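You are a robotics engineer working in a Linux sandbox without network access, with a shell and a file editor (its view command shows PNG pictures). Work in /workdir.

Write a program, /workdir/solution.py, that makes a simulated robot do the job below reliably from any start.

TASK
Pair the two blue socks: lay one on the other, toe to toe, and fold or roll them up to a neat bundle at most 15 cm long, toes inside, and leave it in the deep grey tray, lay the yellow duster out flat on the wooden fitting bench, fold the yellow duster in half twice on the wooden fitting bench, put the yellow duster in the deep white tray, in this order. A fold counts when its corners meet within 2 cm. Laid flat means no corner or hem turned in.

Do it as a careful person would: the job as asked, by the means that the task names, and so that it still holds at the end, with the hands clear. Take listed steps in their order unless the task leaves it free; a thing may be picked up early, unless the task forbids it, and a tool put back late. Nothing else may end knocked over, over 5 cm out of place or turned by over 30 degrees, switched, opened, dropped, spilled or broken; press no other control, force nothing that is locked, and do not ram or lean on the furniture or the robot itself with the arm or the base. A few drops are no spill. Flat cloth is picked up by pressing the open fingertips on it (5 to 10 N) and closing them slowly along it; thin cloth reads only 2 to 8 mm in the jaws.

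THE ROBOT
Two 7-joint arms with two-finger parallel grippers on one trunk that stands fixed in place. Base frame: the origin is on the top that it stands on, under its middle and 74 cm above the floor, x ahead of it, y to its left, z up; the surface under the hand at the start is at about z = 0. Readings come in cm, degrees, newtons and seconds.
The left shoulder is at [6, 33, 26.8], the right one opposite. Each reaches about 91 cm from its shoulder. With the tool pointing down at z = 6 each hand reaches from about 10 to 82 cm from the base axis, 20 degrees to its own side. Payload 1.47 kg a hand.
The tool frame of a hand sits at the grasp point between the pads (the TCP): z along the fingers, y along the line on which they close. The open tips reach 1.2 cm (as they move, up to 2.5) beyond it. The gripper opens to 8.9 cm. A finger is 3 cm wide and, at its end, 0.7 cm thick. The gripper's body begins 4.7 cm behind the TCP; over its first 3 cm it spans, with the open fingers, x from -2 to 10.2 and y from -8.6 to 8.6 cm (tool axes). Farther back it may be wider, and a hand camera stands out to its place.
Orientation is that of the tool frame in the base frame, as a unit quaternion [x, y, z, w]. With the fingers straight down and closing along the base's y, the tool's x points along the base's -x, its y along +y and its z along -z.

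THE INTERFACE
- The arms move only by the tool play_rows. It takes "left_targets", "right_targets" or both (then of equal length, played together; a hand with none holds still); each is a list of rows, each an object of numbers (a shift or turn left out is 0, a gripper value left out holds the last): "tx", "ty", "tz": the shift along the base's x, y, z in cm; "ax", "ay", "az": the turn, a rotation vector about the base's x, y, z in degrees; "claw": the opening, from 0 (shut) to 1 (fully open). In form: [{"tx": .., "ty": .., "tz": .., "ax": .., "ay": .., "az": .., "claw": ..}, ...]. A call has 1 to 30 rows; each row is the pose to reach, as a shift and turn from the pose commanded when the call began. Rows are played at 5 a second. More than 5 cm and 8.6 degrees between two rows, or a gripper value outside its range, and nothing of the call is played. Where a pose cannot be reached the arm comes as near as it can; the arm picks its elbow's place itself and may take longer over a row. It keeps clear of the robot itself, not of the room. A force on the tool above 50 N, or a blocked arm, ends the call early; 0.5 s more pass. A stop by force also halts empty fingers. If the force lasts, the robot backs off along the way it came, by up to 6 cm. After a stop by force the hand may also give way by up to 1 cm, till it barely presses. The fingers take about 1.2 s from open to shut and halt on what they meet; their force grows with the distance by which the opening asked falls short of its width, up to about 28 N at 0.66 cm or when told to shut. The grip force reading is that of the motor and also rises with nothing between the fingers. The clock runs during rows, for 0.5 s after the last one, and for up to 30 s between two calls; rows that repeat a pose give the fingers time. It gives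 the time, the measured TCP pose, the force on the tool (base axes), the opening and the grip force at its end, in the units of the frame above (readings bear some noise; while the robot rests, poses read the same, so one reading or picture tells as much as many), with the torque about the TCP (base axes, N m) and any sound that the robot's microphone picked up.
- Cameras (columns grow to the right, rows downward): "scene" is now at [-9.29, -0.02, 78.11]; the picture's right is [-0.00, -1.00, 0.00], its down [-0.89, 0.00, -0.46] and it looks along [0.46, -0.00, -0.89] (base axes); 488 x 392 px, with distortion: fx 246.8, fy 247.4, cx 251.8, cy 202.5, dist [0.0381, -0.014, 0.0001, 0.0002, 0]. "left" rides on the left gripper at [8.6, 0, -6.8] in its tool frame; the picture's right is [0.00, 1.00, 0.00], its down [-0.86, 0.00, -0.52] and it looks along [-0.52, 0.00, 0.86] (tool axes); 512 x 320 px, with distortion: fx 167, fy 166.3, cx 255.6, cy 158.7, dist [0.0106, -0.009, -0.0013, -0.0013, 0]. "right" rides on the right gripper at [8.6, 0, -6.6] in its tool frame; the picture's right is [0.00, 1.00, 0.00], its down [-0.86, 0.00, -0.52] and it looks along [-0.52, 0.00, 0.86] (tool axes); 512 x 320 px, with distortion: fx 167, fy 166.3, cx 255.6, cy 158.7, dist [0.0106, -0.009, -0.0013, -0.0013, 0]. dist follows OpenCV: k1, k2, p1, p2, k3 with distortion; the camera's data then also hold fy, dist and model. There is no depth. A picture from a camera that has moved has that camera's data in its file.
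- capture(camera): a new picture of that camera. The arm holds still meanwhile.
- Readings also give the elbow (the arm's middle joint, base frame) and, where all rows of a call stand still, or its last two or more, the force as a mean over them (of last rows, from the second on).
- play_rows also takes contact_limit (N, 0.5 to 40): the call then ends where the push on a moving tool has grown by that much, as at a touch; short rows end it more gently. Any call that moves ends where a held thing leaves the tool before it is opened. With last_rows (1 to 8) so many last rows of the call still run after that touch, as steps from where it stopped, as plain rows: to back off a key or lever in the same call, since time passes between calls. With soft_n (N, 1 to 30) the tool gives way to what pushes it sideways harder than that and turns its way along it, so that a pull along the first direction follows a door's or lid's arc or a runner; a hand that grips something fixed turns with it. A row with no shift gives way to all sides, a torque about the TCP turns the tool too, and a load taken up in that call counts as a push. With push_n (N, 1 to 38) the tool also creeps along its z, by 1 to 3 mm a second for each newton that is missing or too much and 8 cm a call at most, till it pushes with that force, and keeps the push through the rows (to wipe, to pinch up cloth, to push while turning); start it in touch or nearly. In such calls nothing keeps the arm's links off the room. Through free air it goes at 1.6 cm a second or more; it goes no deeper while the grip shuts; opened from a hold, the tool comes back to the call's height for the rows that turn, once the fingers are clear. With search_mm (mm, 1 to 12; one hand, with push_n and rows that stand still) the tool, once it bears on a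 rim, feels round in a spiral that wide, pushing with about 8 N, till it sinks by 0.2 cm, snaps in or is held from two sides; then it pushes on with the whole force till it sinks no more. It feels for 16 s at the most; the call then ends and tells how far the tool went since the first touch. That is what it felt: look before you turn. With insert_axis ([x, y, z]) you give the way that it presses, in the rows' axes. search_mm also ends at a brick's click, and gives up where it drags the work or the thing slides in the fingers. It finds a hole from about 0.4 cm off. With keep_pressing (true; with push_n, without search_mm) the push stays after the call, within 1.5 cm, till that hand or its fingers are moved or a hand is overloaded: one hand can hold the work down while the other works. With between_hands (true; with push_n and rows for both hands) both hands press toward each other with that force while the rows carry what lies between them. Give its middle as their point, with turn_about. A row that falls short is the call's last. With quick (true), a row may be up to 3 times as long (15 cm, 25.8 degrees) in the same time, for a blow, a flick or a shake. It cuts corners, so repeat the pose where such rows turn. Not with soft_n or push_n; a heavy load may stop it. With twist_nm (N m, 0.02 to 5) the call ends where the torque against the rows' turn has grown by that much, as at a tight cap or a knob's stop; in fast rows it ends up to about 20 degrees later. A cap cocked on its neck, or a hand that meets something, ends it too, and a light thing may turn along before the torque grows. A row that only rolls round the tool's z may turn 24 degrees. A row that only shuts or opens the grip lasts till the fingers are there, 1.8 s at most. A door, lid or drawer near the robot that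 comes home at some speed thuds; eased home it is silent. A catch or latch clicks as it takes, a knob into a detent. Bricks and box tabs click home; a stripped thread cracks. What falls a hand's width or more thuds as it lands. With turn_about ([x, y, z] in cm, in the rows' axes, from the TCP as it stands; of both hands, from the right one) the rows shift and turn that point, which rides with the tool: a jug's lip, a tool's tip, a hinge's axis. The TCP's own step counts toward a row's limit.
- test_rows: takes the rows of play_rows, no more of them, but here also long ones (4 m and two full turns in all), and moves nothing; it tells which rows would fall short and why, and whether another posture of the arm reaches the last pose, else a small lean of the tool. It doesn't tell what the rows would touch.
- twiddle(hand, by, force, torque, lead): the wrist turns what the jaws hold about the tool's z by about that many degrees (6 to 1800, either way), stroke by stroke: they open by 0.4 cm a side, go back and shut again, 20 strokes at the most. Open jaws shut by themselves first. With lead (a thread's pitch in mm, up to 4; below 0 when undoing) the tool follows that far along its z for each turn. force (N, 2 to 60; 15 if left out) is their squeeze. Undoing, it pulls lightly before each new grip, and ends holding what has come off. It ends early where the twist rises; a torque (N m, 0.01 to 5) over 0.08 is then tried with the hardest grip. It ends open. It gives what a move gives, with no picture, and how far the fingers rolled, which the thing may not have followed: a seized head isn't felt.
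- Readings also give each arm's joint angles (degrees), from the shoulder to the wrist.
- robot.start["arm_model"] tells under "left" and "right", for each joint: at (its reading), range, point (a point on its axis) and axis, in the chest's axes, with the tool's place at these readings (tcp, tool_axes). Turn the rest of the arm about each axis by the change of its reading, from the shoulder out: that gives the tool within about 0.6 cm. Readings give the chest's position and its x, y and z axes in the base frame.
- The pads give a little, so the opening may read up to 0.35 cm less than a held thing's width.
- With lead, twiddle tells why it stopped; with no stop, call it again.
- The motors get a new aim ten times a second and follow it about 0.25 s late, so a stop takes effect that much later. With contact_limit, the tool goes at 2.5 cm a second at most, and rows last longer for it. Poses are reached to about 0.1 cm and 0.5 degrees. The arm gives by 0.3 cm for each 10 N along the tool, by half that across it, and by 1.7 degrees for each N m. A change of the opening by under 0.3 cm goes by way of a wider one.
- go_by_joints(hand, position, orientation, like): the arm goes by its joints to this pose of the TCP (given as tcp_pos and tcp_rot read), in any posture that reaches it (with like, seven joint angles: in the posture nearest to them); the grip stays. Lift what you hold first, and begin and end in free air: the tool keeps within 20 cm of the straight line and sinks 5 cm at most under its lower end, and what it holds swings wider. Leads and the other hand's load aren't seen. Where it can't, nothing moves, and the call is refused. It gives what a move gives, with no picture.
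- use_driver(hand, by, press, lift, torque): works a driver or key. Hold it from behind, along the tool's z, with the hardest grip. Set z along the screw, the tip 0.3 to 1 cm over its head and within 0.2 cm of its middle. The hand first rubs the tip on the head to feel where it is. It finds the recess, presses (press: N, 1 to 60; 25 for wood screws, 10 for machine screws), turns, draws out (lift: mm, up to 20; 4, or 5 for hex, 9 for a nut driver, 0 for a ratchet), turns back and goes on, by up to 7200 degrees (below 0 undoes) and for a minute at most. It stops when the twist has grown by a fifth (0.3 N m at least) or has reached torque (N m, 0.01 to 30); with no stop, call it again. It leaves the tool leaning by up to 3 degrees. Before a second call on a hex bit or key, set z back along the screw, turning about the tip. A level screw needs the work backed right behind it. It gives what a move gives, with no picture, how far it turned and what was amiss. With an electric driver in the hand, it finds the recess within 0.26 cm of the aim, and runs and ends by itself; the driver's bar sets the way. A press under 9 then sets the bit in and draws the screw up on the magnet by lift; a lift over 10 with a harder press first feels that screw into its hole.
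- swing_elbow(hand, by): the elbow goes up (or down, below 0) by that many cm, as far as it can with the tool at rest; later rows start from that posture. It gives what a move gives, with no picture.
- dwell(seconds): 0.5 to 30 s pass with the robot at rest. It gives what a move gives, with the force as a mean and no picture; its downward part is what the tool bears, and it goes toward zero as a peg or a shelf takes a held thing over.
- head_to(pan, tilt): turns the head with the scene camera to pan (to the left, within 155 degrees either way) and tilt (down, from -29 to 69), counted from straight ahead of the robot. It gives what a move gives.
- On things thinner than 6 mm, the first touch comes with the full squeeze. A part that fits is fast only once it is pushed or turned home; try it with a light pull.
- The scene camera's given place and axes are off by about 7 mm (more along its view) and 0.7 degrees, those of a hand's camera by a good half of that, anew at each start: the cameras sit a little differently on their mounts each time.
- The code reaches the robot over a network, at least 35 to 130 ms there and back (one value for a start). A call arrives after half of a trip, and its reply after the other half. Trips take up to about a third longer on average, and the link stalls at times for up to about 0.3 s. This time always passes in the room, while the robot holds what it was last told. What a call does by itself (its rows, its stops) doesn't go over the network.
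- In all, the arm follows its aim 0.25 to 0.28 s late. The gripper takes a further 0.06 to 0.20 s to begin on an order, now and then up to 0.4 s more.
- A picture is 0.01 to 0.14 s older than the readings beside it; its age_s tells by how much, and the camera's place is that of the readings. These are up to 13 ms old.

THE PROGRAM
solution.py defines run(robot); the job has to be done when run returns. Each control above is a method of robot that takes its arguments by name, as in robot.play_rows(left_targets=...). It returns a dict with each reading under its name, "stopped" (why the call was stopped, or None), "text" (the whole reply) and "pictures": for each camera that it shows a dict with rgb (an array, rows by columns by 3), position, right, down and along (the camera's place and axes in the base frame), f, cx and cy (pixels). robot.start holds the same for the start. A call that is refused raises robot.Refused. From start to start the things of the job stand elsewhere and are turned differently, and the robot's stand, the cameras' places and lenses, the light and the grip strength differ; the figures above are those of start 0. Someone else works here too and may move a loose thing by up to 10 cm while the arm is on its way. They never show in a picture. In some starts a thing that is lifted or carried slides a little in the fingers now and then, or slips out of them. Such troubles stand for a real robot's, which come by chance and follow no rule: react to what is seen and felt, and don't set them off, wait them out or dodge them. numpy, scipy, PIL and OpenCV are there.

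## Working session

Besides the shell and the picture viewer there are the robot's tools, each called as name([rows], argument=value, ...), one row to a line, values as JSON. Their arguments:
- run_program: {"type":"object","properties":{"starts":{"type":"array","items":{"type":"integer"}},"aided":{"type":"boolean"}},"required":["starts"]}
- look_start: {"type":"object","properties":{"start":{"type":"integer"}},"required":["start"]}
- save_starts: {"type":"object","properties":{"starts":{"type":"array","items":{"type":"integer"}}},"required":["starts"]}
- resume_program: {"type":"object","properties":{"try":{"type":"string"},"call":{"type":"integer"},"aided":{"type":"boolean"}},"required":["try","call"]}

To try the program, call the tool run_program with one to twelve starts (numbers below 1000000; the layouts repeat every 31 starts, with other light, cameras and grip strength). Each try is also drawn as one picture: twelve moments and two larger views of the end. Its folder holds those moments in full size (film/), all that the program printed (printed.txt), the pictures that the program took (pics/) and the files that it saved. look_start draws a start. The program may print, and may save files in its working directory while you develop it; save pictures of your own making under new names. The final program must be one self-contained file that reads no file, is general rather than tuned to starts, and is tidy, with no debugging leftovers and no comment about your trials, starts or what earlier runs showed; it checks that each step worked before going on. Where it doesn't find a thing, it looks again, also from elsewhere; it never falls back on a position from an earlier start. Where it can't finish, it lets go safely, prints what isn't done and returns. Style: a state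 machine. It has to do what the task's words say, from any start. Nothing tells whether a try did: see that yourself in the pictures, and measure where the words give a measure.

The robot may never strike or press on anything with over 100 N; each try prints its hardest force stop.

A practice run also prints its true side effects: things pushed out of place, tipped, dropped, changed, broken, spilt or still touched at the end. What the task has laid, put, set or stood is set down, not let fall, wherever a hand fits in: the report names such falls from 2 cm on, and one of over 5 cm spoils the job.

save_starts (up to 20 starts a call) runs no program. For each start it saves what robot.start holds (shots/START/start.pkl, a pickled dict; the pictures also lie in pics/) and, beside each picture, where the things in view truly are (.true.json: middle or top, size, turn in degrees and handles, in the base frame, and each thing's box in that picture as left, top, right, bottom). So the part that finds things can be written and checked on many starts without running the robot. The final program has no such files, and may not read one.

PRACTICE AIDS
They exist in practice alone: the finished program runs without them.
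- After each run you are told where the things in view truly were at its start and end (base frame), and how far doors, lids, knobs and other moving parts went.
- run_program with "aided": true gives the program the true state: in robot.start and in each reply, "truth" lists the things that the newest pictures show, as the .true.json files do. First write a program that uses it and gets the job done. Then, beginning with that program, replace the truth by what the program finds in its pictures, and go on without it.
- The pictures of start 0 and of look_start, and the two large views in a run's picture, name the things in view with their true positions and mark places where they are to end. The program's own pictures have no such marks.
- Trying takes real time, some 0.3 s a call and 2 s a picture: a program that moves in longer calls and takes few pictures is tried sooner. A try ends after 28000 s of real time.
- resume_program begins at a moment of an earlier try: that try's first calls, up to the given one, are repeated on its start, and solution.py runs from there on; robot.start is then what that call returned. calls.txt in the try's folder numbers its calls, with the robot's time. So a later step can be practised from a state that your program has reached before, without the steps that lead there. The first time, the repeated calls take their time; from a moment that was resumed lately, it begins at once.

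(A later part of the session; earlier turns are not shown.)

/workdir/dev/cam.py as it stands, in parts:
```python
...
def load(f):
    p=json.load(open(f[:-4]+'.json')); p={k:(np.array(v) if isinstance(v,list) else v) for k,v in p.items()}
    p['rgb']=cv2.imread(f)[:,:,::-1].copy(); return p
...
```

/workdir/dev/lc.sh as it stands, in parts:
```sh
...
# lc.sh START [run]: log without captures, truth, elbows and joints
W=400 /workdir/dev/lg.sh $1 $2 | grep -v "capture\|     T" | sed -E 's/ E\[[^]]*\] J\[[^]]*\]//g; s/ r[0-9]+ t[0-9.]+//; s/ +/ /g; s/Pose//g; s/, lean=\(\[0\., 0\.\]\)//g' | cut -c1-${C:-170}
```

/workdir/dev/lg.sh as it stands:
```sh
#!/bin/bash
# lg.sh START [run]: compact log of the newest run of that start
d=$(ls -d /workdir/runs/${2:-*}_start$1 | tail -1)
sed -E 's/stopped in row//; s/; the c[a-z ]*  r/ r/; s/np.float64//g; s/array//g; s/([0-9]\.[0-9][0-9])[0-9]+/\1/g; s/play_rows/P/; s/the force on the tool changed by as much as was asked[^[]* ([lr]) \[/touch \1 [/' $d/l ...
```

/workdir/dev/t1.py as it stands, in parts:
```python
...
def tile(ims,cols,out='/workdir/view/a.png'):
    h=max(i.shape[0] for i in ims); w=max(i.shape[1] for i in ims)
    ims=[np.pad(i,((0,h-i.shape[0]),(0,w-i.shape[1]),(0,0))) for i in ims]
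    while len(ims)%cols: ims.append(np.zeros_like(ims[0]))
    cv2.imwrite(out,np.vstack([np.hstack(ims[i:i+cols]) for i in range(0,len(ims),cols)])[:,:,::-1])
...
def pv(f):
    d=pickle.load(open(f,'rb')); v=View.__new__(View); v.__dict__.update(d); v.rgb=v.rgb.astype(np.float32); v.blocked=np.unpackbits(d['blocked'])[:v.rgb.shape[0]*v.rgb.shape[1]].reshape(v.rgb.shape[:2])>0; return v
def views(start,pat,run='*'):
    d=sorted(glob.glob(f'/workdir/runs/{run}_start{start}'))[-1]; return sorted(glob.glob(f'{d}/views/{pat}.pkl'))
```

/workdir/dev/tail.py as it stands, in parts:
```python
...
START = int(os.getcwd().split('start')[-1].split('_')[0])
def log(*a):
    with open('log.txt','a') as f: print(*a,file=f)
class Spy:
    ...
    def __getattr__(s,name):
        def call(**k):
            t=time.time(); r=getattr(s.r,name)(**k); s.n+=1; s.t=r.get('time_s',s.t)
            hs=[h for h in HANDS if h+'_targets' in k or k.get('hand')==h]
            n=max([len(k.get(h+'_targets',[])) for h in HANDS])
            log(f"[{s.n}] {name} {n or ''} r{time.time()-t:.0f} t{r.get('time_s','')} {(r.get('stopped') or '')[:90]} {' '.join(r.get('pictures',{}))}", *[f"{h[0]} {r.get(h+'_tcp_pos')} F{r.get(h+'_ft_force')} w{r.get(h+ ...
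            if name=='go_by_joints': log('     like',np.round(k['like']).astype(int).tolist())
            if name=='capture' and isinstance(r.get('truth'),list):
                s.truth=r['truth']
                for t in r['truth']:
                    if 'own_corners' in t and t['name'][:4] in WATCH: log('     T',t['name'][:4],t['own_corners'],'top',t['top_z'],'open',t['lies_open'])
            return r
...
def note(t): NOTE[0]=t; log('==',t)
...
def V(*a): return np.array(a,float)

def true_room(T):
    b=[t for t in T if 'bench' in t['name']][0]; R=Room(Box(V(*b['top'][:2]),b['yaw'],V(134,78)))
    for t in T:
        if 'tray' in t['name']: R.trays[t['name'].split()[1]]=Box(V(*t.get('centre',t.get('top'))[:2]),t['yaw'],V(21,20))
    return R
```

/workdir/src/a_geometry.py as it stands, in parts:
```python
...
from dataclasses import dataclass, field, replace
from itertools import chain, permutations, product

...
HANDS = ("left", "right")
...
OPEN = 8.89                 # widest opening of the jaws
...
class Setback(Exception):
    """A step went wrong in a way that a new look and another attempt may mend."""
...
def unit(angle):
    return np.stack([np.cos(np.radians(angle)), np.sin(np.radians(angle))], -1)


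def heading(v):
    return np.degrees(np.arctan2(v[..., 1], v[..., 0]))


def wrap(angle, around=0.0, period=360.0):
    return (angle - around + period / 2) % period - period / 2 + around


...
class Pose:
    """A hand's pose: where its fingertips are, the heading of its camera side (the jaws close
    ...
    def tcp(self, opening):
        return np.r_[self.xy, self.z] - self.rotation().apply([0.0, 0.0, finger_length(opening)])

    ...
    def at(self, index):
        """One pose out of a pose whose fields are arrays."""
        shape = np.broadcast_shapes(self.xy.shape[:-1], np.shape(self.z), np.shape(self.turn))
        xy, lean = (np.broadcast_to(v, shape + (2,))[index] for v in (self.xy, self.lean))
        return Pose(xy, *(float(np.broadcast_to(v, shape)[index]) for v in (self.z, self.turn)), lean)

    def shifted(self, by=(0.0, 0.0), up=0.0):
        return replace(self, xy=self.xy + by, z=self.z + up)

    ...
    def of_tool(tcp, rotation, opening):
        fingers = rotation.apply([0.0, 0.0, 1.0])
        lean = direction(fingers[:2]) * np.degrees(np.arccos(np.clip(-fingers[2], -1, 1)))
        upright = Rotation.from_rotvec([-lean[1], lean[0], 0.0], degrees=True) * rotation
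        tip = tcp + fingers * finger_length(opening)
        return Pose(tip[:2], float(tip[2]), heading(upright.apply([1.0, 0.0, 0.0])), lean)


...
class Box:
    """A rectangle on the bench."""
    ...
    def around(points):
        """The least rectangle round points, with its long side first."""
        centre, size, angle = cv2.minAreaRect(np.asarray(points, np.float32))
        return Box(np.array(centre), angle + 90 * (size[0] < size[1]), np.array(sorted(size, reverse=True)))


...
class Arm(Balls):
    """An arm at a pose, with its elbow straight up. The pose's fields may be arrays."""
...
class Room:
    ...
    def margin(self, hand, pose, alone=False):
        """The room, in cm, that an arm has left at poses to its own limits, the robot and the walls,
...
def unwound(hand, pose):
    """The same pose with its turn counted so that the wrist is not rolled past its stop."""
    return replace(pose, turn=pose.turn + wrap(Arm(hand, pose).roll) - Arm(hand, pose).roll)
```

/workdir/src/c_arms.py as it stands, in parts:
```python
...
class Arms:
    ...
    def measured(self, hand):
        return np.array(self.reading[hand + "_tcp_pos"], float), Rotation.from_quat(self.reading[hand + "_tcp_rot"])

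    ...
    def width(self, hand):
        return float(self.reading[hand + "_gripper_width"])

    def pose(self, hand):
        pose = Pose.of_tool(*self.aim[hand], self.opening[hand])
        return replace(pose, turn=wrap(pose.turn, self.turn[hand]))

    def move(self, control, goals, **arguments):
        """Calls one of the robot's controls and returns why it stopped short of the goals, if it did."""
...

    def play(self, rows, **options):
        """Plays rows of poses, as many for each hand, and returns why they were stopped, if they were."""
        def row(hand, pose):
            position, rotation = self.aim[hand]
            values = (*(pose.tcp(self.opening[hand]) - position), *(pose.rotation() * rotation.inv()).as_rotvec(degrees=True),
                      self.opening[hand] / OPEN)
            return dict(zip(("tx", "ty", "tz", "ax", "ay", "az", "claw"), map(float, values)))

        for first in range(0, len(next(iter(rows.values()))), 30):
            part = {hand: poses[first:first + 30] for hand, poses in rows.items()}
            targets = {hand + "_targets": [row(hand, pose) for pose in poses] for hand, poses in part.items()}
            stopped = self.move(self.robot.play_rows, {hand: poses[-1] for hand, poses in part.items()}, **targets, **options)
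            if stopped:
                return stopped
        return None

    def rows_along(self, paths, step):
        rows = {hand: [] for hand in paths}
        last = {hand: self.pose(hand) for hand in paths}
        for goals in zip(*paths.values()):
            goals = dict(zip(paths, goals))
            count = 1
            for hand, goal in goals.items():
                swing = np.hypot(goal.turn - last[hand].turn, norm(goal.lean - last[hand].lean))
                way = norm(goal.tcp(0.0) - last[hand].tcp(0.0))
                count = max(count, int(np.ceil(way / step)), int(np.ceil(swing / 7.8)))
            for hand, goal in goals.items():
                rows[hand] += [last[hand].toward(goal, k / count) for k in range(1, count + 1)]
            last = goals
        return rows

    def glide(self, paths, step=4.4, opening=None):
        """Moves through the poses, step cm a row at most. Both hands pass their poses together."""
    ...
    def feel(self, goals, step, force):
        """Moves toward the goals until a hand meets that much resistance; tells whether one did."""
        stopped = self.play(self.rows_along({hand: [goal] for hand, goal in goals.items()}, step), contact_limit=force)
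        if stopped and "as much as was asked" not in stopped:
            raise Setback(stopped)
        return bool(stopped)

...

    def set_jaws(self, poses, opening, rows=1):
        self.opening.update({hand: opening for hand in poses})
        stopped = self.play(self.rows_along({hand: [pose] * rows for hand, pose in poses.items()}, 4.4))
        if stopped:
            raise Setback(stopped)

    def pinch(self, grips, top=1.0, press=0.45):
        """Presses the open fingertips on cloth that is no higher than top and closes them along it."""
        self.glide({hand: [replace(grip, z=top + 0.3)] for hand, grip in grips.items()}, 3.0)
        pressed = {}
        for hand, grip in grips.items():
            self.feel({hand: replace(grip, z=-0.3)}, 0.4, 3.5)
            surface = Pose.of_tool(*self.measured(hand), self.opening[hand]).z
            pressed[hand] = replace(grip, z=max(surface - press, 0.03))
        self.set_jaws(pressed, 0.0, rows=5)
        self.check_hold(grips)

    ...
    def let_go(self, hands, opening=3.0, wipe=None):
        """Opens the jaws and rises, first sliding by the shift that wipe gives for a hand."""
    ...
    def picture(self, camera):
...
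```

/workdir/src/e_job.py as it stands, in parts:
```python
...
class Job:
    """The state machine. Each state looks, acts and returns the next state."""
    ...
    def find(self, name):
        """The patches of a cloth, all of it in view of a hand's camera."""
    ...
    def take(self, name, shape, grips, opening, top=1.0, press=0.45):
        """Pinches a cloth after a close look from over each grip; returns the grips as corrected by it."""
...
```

View /workdir/view/a.png

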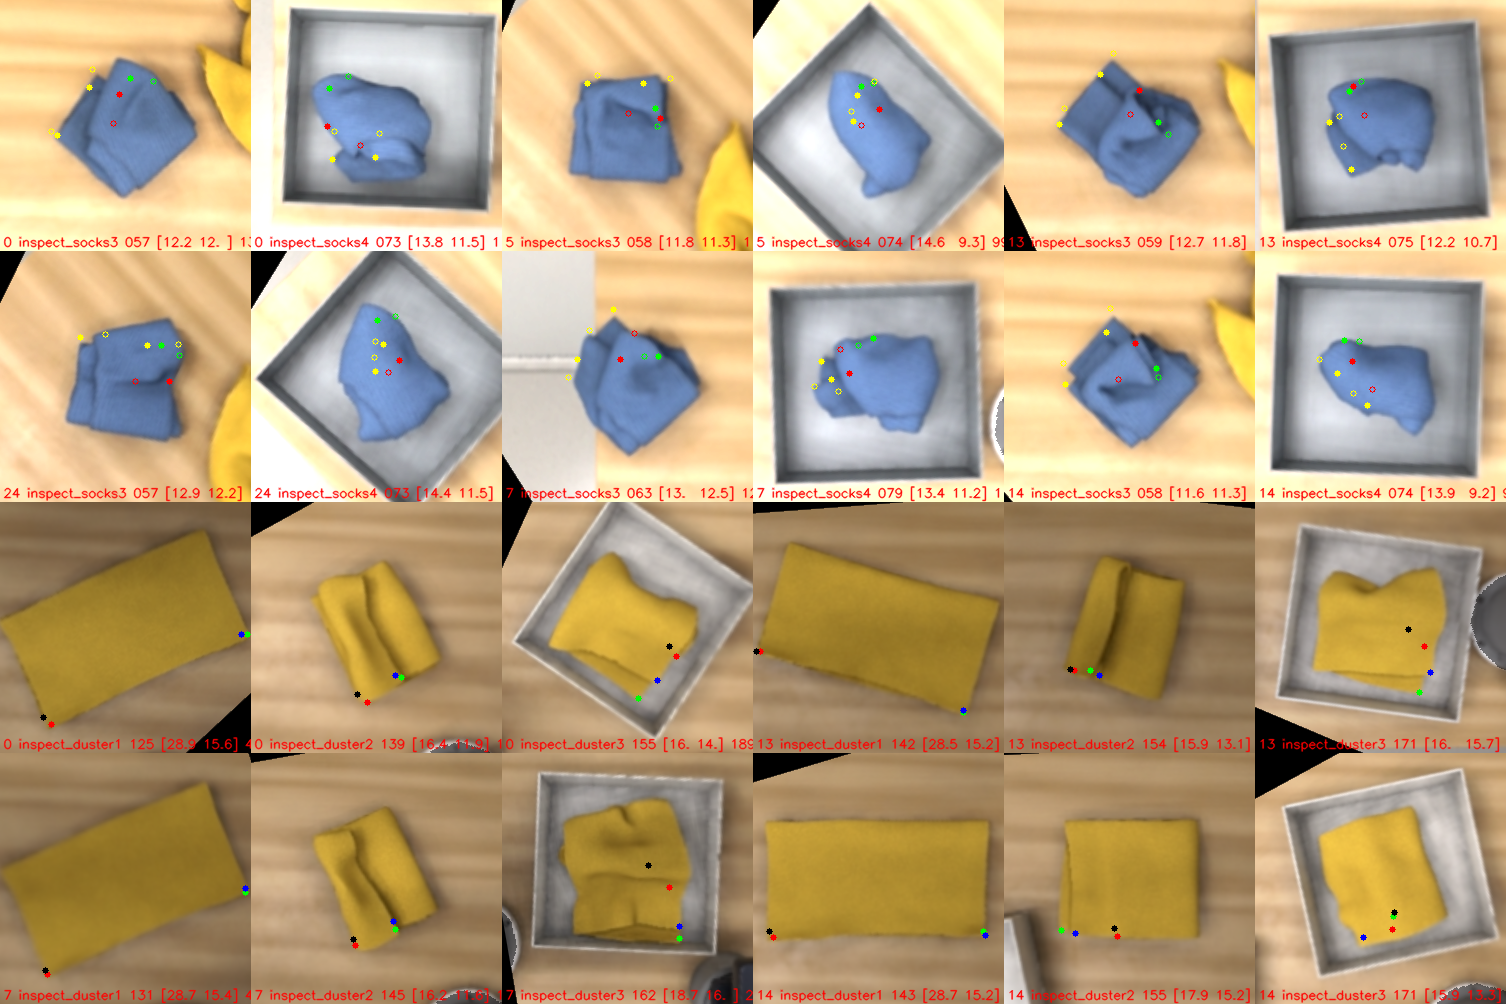

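```bash
cd /workdir; cat dev/e11.py | head -70; W=170 dev/lg.sh 0 | grep -v "   T\|like" | sed -E 's/ E\[.*//' | sed -n '/== fold_in_quarter/,$p' | cut -c1-150 | head -40
```

```text
VAR=[(8,8,5,.4,.25),(14,14,5,.4,.25),(0,0,5,-1,.3),(0,0,6.5,-1,.5),(8,22,5,.4,.25),(22,22,4,.3,.25),(7,16,6.5,.4,.25),(0,0,5,.4,.8),(10,25,3.7,.3,.25)]
def scoop(J,shape,h,edge,inward,turn,v):
    A=J.arms; th0,th1,w,oh,press=v; g=Pose(edge+inward*(w/2-oh),0,turn)
    A.travel({h:g.shifted(up=7)},opening=w); d=shift_since(shape,A.picture(h),is_yellow,g.xy); log('shift',d)
    if d is not None: g=g.shifted(d)
    def at(o):
        th=th0+(th1-th0)*min((w-o)/(w-1),1); sn=np.sin(np.radians(th))
        return replace(g,z=max((o/2+.7)*sn,.7-o/2*sn)-press,lean=inward*th)
    A.glide({h:[at(w).shifted(up=1.2)]},3); A.glide({h:[at(w)]},0.4); F=[A.force(h)[2]]
    for o in(w*.75,w*.5,w*.25): A.set_jaws({h:at(o)},o); F.append(A.force(h)[2])
    A.set_jaws({h:at(0)},0,4); w0=A.width(h)
    try: A.glide({h:[g.shifted(up=3)]},1.5)
    except Setback as e: log(e)
    log('RES',json.dumps(dict(s=START,v=v,w0=w0,w1=A.width(h),F=F))); A.picture(h); return g
def main(r):
    k={7:0,0:1,2:2,4:3,10:4,14:5,8:6,13:7,25:8,9:9,16:10,27:11}[START%31]; G=globals()
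    G['CORNER_JAWS'],G['OVERHANG']=[(4.0,0.5),(4.0,0.5),(3.5,0.5)][k%3]
    G['LAND']=[3.8,4.2,3.4][k%3]; P['fz']=[1.6,2.0][k%2]; P['ropen']=[0.5,-1.0][k//6]
    log(k,P,CORNER_JAWS,OVERHANG,LAND); J=Job(r); A=J.arms; sh,cs=J.flatten(4)
    if not cs: return
    J.fold1(sh,cs); res=[]
    for n in range(4):
        sh=J.find(f'half{n}'); sc,h,g,goal=plan_second_fold(J.room,sh.box); inward=direction(goal-g.xy); edge=g.xy-inward*(LAYERS_JAWS/2-LAYERS_OVERHANG)
        v=VAR[(k*3+n+k//3)%9] if n<3 else max(res)[1]
        g=scoop(J,sh,h,edge,inward,g.turn,v); res.append((min(A.width(h),0.75)-0.01*v[2],v))
        if n<3:
            A.glide({h:[g.shifted(inward*0.5,up=1.6)]},1.5); A.let_go([h],v[2])
    goal=goal-inward*(v[2]-LAYERS_LAND-0.3); A.glide({h:fold_path(g,goal,2.6)[1:]},2.5); A.picture(h); A.let_go([h],4.0); J.at=J.at+inward*7; J.find('fold2')
== fold_in_quarter
[126] P 1 r2 t214.4   r [26.55,-53.51,13.05] F[0.6,0.2,0.3] w6.44 g0.0
[127] go_by_joints  r4 t217.2   l [18.62,6.93,12.22] F[0.3,0.7,-0.5] w8.86 g0.1
[128] go_by_joints  r5 t220.5   l [20.48,58.16,12.22] F[-0.1,0.2,-0.1] w8.86 g0.1
[129] go_by_joints  r2 t221.9   r [33.02,-37.71,13.01] F[-0.1,0.1,-0.5] w6.44 g0.0
[130] capture  r1 t  right
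[131] P 4 r2 t223.4   r [32.65,-37.66,3.63] F[0.0,-0.2,-0.9] w6.44 g0.1
[132] P 6 r4 t224.9  5 (right hand): touch r [32.83,-37.44,2.78] F[-0.2,-0.9,2.7] w6.49 g0.8
[133] P 5 r5 t226.5   r [32.94,-37.39,3.13] F[-0.6,-0.9,9.7] w1.45 g14.4
[134] P 13 r12 t229.7   r [25.0,-19.55,5.23] F[-0.2,-0.2,2.8] w1.25 g25.4
[135] P 1 r6 t231.0   r [25.01,-19.61,4.98] F[-0.6,0.2,0.8] w4.04 g0.1
[136] P 4 r4 t232.6   r [24.97,-19.94,12.89] F[0.0,-0.5,-0.2] w4.04 g0.0
== inspect_duster2
[137] P 1 r2 t234.1   r [24.92,-19.91,12.02] F[1.2,0.8,0.6] w8.88 g0.1
[138] go_by_joints  r2 t235.7   r [20.0,-25.31,27.52] F[-1.0,-0.1,-0.4] w8.88 g0.0
[139] capture  r1 t  right
SEEN [(179, [16.4, 11.9], [27.0, -23.0])]
== stow_duster
[140] go_by_joints  r2 t237.6   r [26.68,-22.62,12.23] F[0.5,-0.4,0.0] w8.88 g0.1
[141] capture  r1 t  right
[142] P 3 r2 t238.9   r [25.99,-23.1,5.76] F[0.0,0.7,0.3] w8.88 g0.1
[143] P 12 r9 t241.4  10 (right hand): touch r [26.2,-23.02,2.67] F[-0.2,-0.2,4.4] w8.95 g0.4
[144] P 5 r9 t243.2   r [26.16,-22.92,3.67] F[-1.4,2.1,12.3] w3.38 g11.0
[145] P 3 r9 t244.3   r [26.02,-23.11,7.25] F[-0.5,-0.1,0.0] w2.33 g26.5
[146] P 2 r8 t245.3   r [25.75,-23.14,13.24] F[0.4,0.3,0.0] w2.33 g26.0
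[147] go_by_joints  r22 t247.3   r [25.46,10.0,17.44] F[-0.1,1.2,-0.2] w2.22 g24.1
[148] capture  r2 t  right
[149] P 4 r17 t248.9   r [25.54,9.8,9.56] F[0.1,0.0,-0.6] w2.22 g24.3
[150] P 14 r22 t251.6  11 (right hand): touch r [25.51,9.98,5.4] F[0.6,0.4,0.3] w2.22 g24.5
[151] P 1 r8 t252.9   r [25.5,9.98,4.61] F[-0.4,0.2,-0.1] w7.91 g0.0
[152] P 4 r8 t255.0   r [25.66,9.85,12.72] F[-0.1,1.2,-0.1] w7.91 g0.0
== inspect_duster3
[153] P 1 r2 t256.6   r [25.48,10.0,12.34] F[1.0,-0.3,0.7] w8.88 g0.0
[154] go_by_joints  r3 t258.0   r [22.58,3.75,27.48] F[0.5,0.0,0.1] w8.88 g0.1
[155] capture  r1 t  right
SEEN [(189, [16.0, 14.0], [24.0, 11.0])]
end Tue Dec 22 13:32:25 2026
```

```bash
cd /workdir; python - <<'EOF'
p='src/c_arms.py'; s=open(p).read()
a=s.index('    def play(self, rows'); b=s.index('    def rows_along')
s=s[:a]+'''    def play(self, rows, openings=None, **options):
        """Plays rows of poses, as many for each hand, with the jaws' opening for each row if it is to
        change. Returns why they were stopped, if they were."""
        def row(hand, pose, opening):
            position, rotation = self.aim[hand]
            values = (*(pose.tcp(opening) - position), *(pose.rotation() * rotation.inv()).as_rotvec(degrees=True), opening / OPEN)
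            return dict(zip(("tx", "ty", "tz", "ax", "ay", "az", "claw"), map(float, values)))

        rows = {hand: list(zip(poses, repeat(self.opening[hand]) if openings is None else openings)) for hand, poses in rows.items()}
        for first in range(0, len(next(iter(rows.values()))), 30):
            part = {hand: steps[first:first + 30] for hand, steps in rows.items()}
            targets = {hand + "_targets": [row(hand, *step) for step in steps] for hand, steps in part.items()}
            self.opening.update({hand: steps[-1][1] for hand, steps in part.items()})
            stopped = self.move(self.robot.play_rows, {hand: steps[-1][0] for hand, steps in part.items()}, **targets, **options)
            if stopped:
                return stopped
        return None

'''+s[b:]
a=s.index('    def set_jaws'); b=s.index('    def pinch(')
s=s[:a]+'''    def set_jaws(self, poses, opening, rest=1):
        """Slowly opens or closes the jaws with the fingertips kept at their height, then rests for some rows."""
        now = max(self.width(hand) for hand in poses)
        openings = [*np.linspace(now, opening, 2 + int(abs(opening - now) / 0.9)), *[opening] * rest]
        stopped = self.play({hand: [pose] * len(openings) for hand, pose in poses.items()}, openings)
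        if stopped:
            raise Setback(stopped)

'''+s[b:]
s=s.replace('self.set_jaws(pressed, 0.0, rows=5)','self.set_jaws(pressed, 0.0, rest=2)')
open(p,'w').write(s)
p='src/a_geometry.py'; s=open(p).read()
s=s.replace('import chain, permutations, product','import chain, permutations, product, repeat')
open(p,'w').write(s)
EOF
cat >> dev/drive.py <<'EOF'
def pop():
    import fcntl
    with open('/workdir/dev/queue.txt','r+') as f:
        fcntl.flock(f,fcntl.LOCK_EX); L=f.read().strip().split('\n'); f.seek(0); f.truncate(); f.write('\n'.join(L[1:])+'\n')
    log('VAR',L[0]); return eval('dict('+L[0]+')')
def resumed(r,layout_start):
    import json
    J=Job(r); T=[t for c in('scene','left','right') for t in json.load(open(f'/workdir/shots/{layout_start}/pics/000_{c}.true.json'))['things']]
    J.room=J.arms.room=true_room(T)
    for h in HANDS: J.arms.opening[h]=OPEN if J.arms.width(h)>8.8 else J.arms.width(h)
    for c in HANDS:
        T=r.capture(camera=c)['truth']
        for n,k in(('socks','blue'),('duster','yell')):
            pts=[c[:2] for t in T if t['name'].startswith(k) for c in t['own_corners']+t['corners']]
            if pts: J.places[n]=Box.around(np.array(pts))
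    return J
def see(J,name,tag):
    note(f'inspect_{name}{tag}'); J.shapes=J.find(name); log('SEEN',[(round(s.area),s.box.size.round(1).tolist(),s.box.centre.round(0).tolist()) for s in J.shapes]); return J.shapes[0]
EOF
cat > dev/e14.py <<'EOF'
def best_grip(J,xy,u):
    return max(((h,unwound(h,Pose(xy,0.,heading(u)+s))) for h in HANDS for s in(-90,90)),key=lambda g:min(J.room.margin(*g,alone=True),2)-abs(Arm(*g).roll)/300)
def lay(J,h,g,end,u,hang,zend):
    A=J.arms; at=lambda back,z:replace(g,xy=end-u*back,z=z)
    A.glide({h:[g.shifted(up=3),g.shifted(up=hang+2.5)]},2.0); A.picture(h)
    A.glide({h:[at(hang+5,hang+2.5)]},3); A.glide({h:[at(hang+3,hang+0.5),at(2,zend+2),at(0,zend)]},1.5)
def hang_fold(J,sh,w,press,d=1,zend=1.8,fwd=2.0):
    A=J.arms; u=unit(wrap(sh.box.angle,110,180))*d; h,g=best_grip(J,sh.box.centre,u)
    g=J.take('duster',sh,{h:g},w,1.5,press)[h]; log('W',A.width(h))
    lay(J,h,g,g.xy+u*4,u,(sh.box.size[0]-w)/2+0.7,zend); A.picture(h)
    A.let_go([h],4.0,{h:u*fwd} if fwd else None); J.places['duster']=Box(g.xy,heading(u),V(16,16)); return u
def transfer(J,sh,u,side,w,inside,press,press2=0.4):
    # side +1: at the crease, -1: at the hems, 0 middle
    A=J.arms; u=unit(wrap(sh.box.angle,heading(u),90)); al=(sh.outline-sh.box.centre)@u; L=np.ptp(al); e=u*(side or 1)
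    xy=sh.box.centre+e*(L/2-inside-w/2)*abs(side); h,g=best_grip(J,xy,u)
    g=J.take('duster',sh,{h:g},w,3.0,press)[h]; log('W',A.width(h))
    lay(J,h,g,g.xy,e,(L-w-inside if side else (L-w)/2)+0.7,2.0); log('W',A.width(h))
    A.feel({h:replace(g,z=0.)},0.4,3.5); z=Pose.of_tool(*A.measured(h),A.opening[h]).z; log('Z',z)
    A.set_jaws({h:replace(g,z=max(z-press2,0.1))},w); A.glide({h:[g.shifted(up=3),g.shifted(up=8)]},2.)
def main(r):
    v=pop(); J=resumed(r,START%31); sh=see(J,'duster',1)
    u=hang_fold(J,sh,*v['fold']); sh=see(J,'duster',2)
    for k,t in enumerate(v['tr']):
        transfer(J,sh,u,*t); sh=see(J,'duster',3+k)
EOF
cat > dev/queue.txt <<'EOF'
fold=(6.5,0.5),tr=[(-1,8.89,1.0,0.5),(-1,6.0,1.0,0.5)]
fold=(5.0,0.5),tr=[(1,6.5,1.0,0.5),(0,8.89,1.0,0.5)]
EOF
dev/build.sh dev/tail.py dev/drive.py dev/e14.py
```

```text
1526 solution.py
```

resume_program(try="023_start0", call=125, aided=true)

```text
start 0: the program ran to its end; ended at 294 s after 54 calls; force stops 0; side effects: none; picture: runs/024_start0/film.png
truly, at the start (base frame, cm): blue sock middle [40.0, 58.6, 0.3], its own corners (two of the hem, then the upper outer ends) [[21.9, 63.0, 0.6], [39.4, 50.2, 0.2], [59.4, 60.1, 0.3], [55.7, 66.7, 0.6]], the middle of its top edge [37.2, 59.8, 0.2], 100% lying open; blue sock middle [40.0, 46.9, 0.3], its own corners (two of the hem, then the upper outer ends) [[21.9, 51.3, 0.6], [39.4, 38.5, 0.2], [59.4, 48.4, 0.3], [55.7, 55.0, 0.6]], the middle of its top edge [37.2, 48.1, 0.2], 100% lying open; yellow duster middle [56.2, 32.4, 1.9], its own corners [[65.4, 38.7, 1.5], [64.7, 28.0, 0.3], [45.4, 26.5, 0.5], [60.3, 42.5, 1.5]], 30% lying open; wooden fitting bench top [34.5, -0.5, 0.0], turned -90.0 degrees; deep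 white tray top [25.5, 9.8, 0.4], turned -34.0 degrees; deep white tray middle [25.5, 9.8, 2.3], turned -34.0 degrees; deep grey tray middle [7.2, 54.9, 2.3], turned -92.0 degrees
truly, at the end (base frame, cm): blue sock middle [5.1, 55.8, 2.8], its own corners (two of the hem, then the upper outer ends) [[5.6, 61.1, 0.8], [9.6, 60.9, 2.4], [2.2, 60.6, 0.7], [2.4, 56.1, 0.5]], the middle of its top edge [3.8, 55.9, 5.1], 30% lying open; blue sock middle [5.7, 56.2, 2.7], its own corners (two of the hem, then the upper outer ends) [[3.6, 57.7, 2.5], [10.8, 58.9, 1.5], [5.1, 60.4, 0.6], [4.9, 55.7, 0.5]], the middle of its top edge [3.4, 57.8, 4.6], 29% lying open; yellow duster middle [28.1, -26.7, 1.4], its own corners [[21.1, -31.8, 0.3], [25.5, -36.7, 1.1], [25.0, -35.5, 0.6], [25.0, -35.0, 0.3]], 28% lying open; wooden fitting bench top [34.5, -0.5, 0.0], turned -90.0 degrees; deep white tray top [25.5, 9.8, 0.4], turned -34.0 degrees; deep grey tray middle [7.2, 54.9, 2.3], turned -92.0 degrees
```

resume_program(try="023_start0", call=125, aided=true)

```text
start 0: the program ran to its end; ended at 276 s after 44 calls; force stops 0; side effects: duster is still touched; picture: runs/025_start0/film.png
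truly, at the start (base frame, cm): blue sock middle [40.0, 58.6, 0.3], its own corners (two of the hem, then the upper outer ends) [[21.9, 63.0, 0.6], [39.4, 50.2, 0.2], [59.4, 60.1, 0.3], [55.7, 66.7, 0.6]], the middle of its top edge [37.2, 59.8, 0.2], 100% lying open; blue sock middle [40.0, 46.9, 0.3], its own corners (two of the hem, then the upper outer ends) [[21.9, 51.3, 0.6], [39.4, 38.5, 0.2], [59.4, 48.4, 0.3], [55.7, 55.0, 0.6]], the middle of its top edge [37.2, 48.1, 0.2], 100% lying open; yellow duster middle [56.2, 32.4, 1.9], its own corners [[65.4, 38.7, 1.5], [64.7, 28.0, 0.3], [45.4, 26.5, 0.5], [60.3, 42.5, 1.5]], 30% lying open; wooden fitting bench top [34.5, -0.5, 0.0], turned -90.0 degrees; deep white tray top [25.5, 9.8, 0.4], turned -34.0 degrees; deep white tray middle [25.5, 9.8, 2.3], turned -34.0 degrees; deep grey tray middle [7.2, 54.9, 2.3], turned -92.0 degrees
truly, at the end (base frame, cm): blue sock middle [5.1, 55.8, 2.8], its own corners (two of the hem, then the upper outer ends) [[5.6, 61.1, 0.8], [9.6, 60.9, 2.4], [2.2, 60.6, 0.7], [2.4, 56.1, 0.5]], the middle of its top edge [3.8, 55.9, 5.1], 30% lying open; blue sock middle [5.7, 56.2, 2.7], its own corners (two of the hem, then the upper outer ends) [[3.6, 57.7, 2.5], [10.8, 58.9, 1.5], [5.1, 60.4, 0.6], [4.9, 55.7, 0.5]], the middle of its top edge [3.4, 57.8, 4.6], 29% lying open; yellow duster middle [28.6, -29.4, 1.1], its own corners [[24.6, -37.4, 0.3], [24.6, -37.0, 2.9], [24.5, -37.0, 1.6], [26.2, -39.9, 0.3]], 29% lying open; wooden fitting bench top [34.5, -0.5, 0.0], turned -90.0 degrees; deep white tray top [25.5, 9.8, 0.4], turned -34.0 degrees; deep grey tray middle [7.2, 54.9, 2.3], turned -92.0 degrees; deep white tray middle [25.5, 9.8, 2.3], turned -34.0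 degrees
EXC NoWay('a move was refused: 1.0044994375703036 is not a number from 0 to 1')
```

```bash
cd /workdir; ls -d runs/02[45]*; for r in 024 025; do python dev/rep.py $r; grep -h "^start\|^end\|^VAR\|^W\|^Z" runs/${r}_*/log.txt | tr '\n' ' '; echo; done
```

```text
runs/024_start0
runs/025_start0
0 (L0,293.9s) D1 433:28.9x15.4 m0.7,1.1 | D2 241:16.6x16.4 m5.0 top3.3 | D3 229:16.3x15.8 m5.0 top3.8 | D4 235:16.4x16.1 m6.6 top3.4
start 0 Tue Dec 22 13:50:04 2026 VAR fold=(6.5,0.5),tr=[(-1,8.89,1.0,0.5),(-1,6.0,1.0,0.5)] W 1.36 W 1.89 W 1.71 Z 1.6339233942595568 W 0.85 W 0.83 Z 1.3539282288200782 end Tue Dec 22 13:55:37 2026 
0 (L0,276.3s) D1 433:28.9x15.5 m0.7,1.1 | D2 246:16.9x16.3 m5.5 top3.2 | D3 237:16.6x15.4 m3.3 top3.2
start 0 Tue Dec 22 13:56:44 2026 VAR fold=(5.0,0.5),tr=[(1,6.5,1.0,0.5),(0,8.89,1.0,0.5)] W 0.9 W 1.68 W 1.59 Z 1.643923393482638 end Tue Dec 22 14:00:18 2026 
```

```bash
cd /workdir; sed -i 's/now = max(self.width(hand) for hand in poses)/now = min(max(self.width(hand) for hand in poses), OPEN)/' src/c_arms.py
R=024 K=yell H=14 python dev/v_socks.py 4 '*duster[234]' 0; cp view/a.png view/b.png; R=025 K=yell H=14 python dev/v_socks.py 4 '*duster[234]' 0; python - <<'EOF'
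exec(open('/workdir/dev/t1.py').read())
a,b=cv2.imread('view/b.png')[:,:,::-1],cv2.imread('view/a.png')[:,:,::-1]
fs=[f for f in views(0,'*','024') if pv(f).position[2]<30]; print([f[-30:] for f in fs])
ims=[cv2.resize(pv(f).rgb[60:320,126:386].astype(np.uint8),(251,251)) for f in fs[:8]]
tile([a[:251,i*251:(i+1)*251] for i in range(3)]+[b[:251,i*251:(i+1)*251] for i in range(2)]+ims[:5],5)
EOF
grep "^==\|T yell" runs/024_start0/log.txt | uniq | cut -c1-150 | head -30
```

```text
['/009_right_inspect_duster1.pkl', '/014_right_inspect_duster1.pkl', '/017_right_inspect_duster1.pkl', '/025_right_inspect_duster2.pkl', '/030_right_inspect_duster2.pkl', '/041_right_inspect_duster3.pkl', '/046_right_inspect_duster3.pkl']
     T yell [[16.5, -18.9, 1.9], [27.8, -44.0, 1.6], [27.9, -43.3, 0.3], [17.3, -18.1, 0.6]] top 1.9 open 0.53
== inspect_duster1
     T yell [[16.5, -18.9, 1.9], [27.8, -44.0, 1.6], [27.9, -43.3, 0.3], [17.3, -18.1, 0.6]] top 1.9 open 0.53
     T yell [[20.5, -29.8, 3.0], [23.8, -33.6, 3.6], [22.7, -32.1, 3.9], [22.0, -29.8, 0.7]] top 16.4 open 0.12
     T yell [[23.5, -36.4, 0.3], [26.1, -37.7, 2.8], [25.5, -37.4, 1.4], [27.2, -39.6, 0.3]] top 4.1 open 0.27
== inspect_duster2
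     T yell [[23.1, -35.9, 0.3], [25.7, -37.2, 2.8], [25.2, -36.9, 1.4], [26.9, -39.1, 0.3]] top 3.3 open 0.29
     T yell [[23.5, -37.0, 9.4], [27.0, -37.3, 11.0], [25.7, -36.8, 10.4], [26.3, -37.5, 7.0]] top 13.0 open 0.13
== inspect_duster3
     T yell [[22.2, -34.3, 0.3], [25.8, -36.8, 1.9], [25.2, -35.6, 1.1], [25.9, -37.6, 0.3]] top 3.8 open 0.28
     T yell [[22.5, -36.3, 0.3], [26.9, -35.7, 14.8], [26.1, -36.2, 12.2], [26.4, -39.6, 0.3]] top 15.5 open 0.23
== inspect_duster4
     T yell [[21.1, -31.8, 0.3], [25.5, -36.7, 1.1], [25.0, -35.5, 0.6], [25.0, -35.0, 0.3]] top 3.4 open 0.28
```

View /workdir/view/a.png

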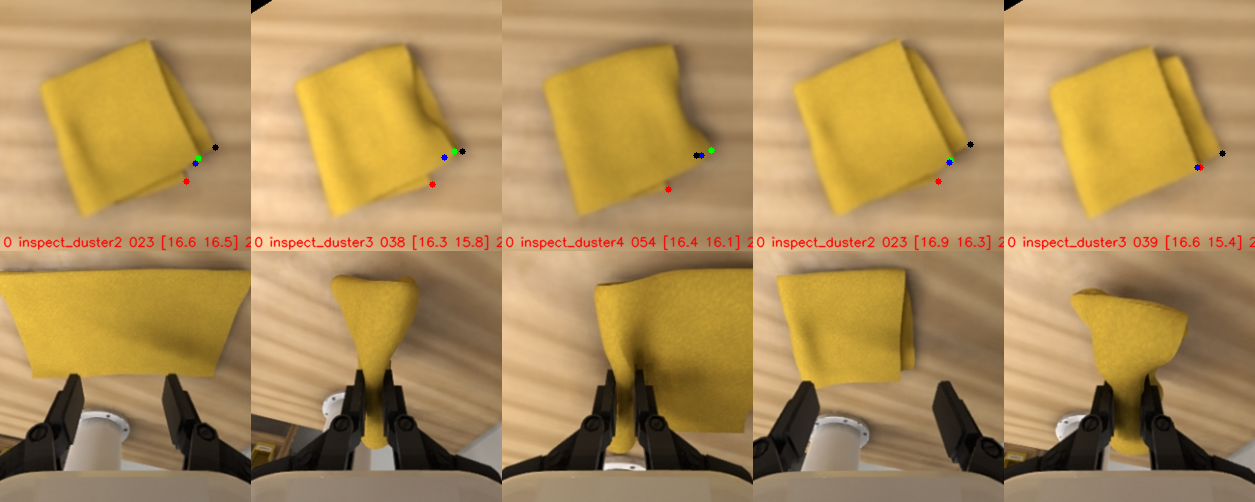

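```bash
cd /workdir; for s in 5 24; do echo "== $s"; grep -v "   T\|capture\|like" runs/023_start$s/log.txt | grep -B3 "SETBACK" | sed -E 's/; the commanded pose is now the measured one//; s/ r[0-9]+ t[0-9.]+//; s/; the c[a-z ]*  / /; s/stopped in row//; s/ F\[[^]]*\]//g; s/ g[0-9.]+//g' | cut -c1-250; done; grep "^\[22\]\|^\[21\]\|^\[20\]" runs/023_start7/log.txt | cut -c1-300
```

```text
== 5
[83] play_rows 14   l [39.98,-17.94,3.51] w0.52 E[20,15,46] J[53,40,4,93,-2,46,77]
[84] play_rows 1   l [40.01,-17.91,3.41] w4.53 E[19,14,46] J[54,40,3,93,-3,45,77]
[85] play_rows 4  4 (left hand): the arm was blocked (hand on the other arm) l [39.91,-16.42,7.8] w4.53 E[18,15,47] J[55,37,2,90,-5,56,79]
SETBACK  4 (left hand): the arm was blocked (hand on the other arm)
--
== inspect_duster0
[134] play_rows 1   l [40.5,-17.58,11.43] w8.45 E[20,18,48] J[41,35,19,89,-14,58,-21]
[135] go_by_joints  stopped (left hand): the force on the tool passed its limit at 66 N (the readings are from  l [37.65,-9.96,15.18] w8.85 E[15,22,52] J[46,19,11,105,-10,60,-18]
SETBACK stopped (left hand): the force on the tool passed its limit at 66 N (the readings are from after the stop) (hand on the other arm)
--
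SEEN [(338, [27.6, 18.4], [62.0, 10.0])]
== spread_duster
[166] play_rows 1   l [58.55,17.1,28.69] w4.06 E[13,31,56] J[12,4,5,107,0,57,0] r [34.03,-23.59,14.23] w3.97 E[-4,-36,55] J[16,-30,6,160,-3,48,2]
SETBACK the right hand fell short
== 24
[82] play_rows 13   l [40.1,-17.82,3.41] w0.43 E[19,14,46] J[54,40,3,93,-2,45,81]
[83] play_rows 1   l [40.02,-17.85,3.33] w4.46 E[19,14,46] J[54,40,3,94,-2,45,80]
[84] play_rows 4  4 (left hand): the arm was blocked (hand on the other arm) l [40.15,-16.5,7.38] w4.46 E[18,15,47] J[56,37,1,91,-5,55,85]
SETBACK  4 (left hand): the arm was blocked (hand on the other arm)
== inspect_duster0
[85] play_rows 2   l [40.24,-15.51,9.62] w8.84 E[18,15,47] J[56,36,0,88,-6,62,86]
SETBACK the left hand fell short
SEEN [(259, [22.7, 18.1], [62.0, 12.0])]
== inspect_duster0
[86] play_rows 1  1 (left hand): the arm was blocked (hand on the other arm) l [40.2,-14.88,9.86] w8.84 E[18,15,47] J[57,37,0,86,-7,66,88]
SETBACK  1 (left hand): the arm was blocked (hand on the other arm)
--
SEEN [(461, [25.9, 23.8], [50.0, -7.0])]
== spread_duster
[93] play_rows 1   l [51.9,2.49,28.71] w3.97 E[14,29,55] J[25,8,5,100,11,65,-58] r [34.91,-24.77,16.79] w3.95 E[-6,-36,54] J[14,-33,-2,158,7,51,-8]
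SETBACK the right hand fell short
[20] go_by_joints  r2 t33.6   l [23.71,46.89,13.37] F[0.0,-0.5,0.3] w3.03 g0.0 E[-8,22,51] J[-38,-47,0,171,0,56,53]
[21] capture  r1 t  left
[22] play_rows 4 r3 t35.1 stopped in row 4 (left hand): the force on the tool passed its limit at 50 N (the readings  l [23.94,46.8,6.27] F[0.6,1.3,-0.3] w3.44 g0.1 E[-3,26,55] J[-38,-32,1,176,0,36,53]
```

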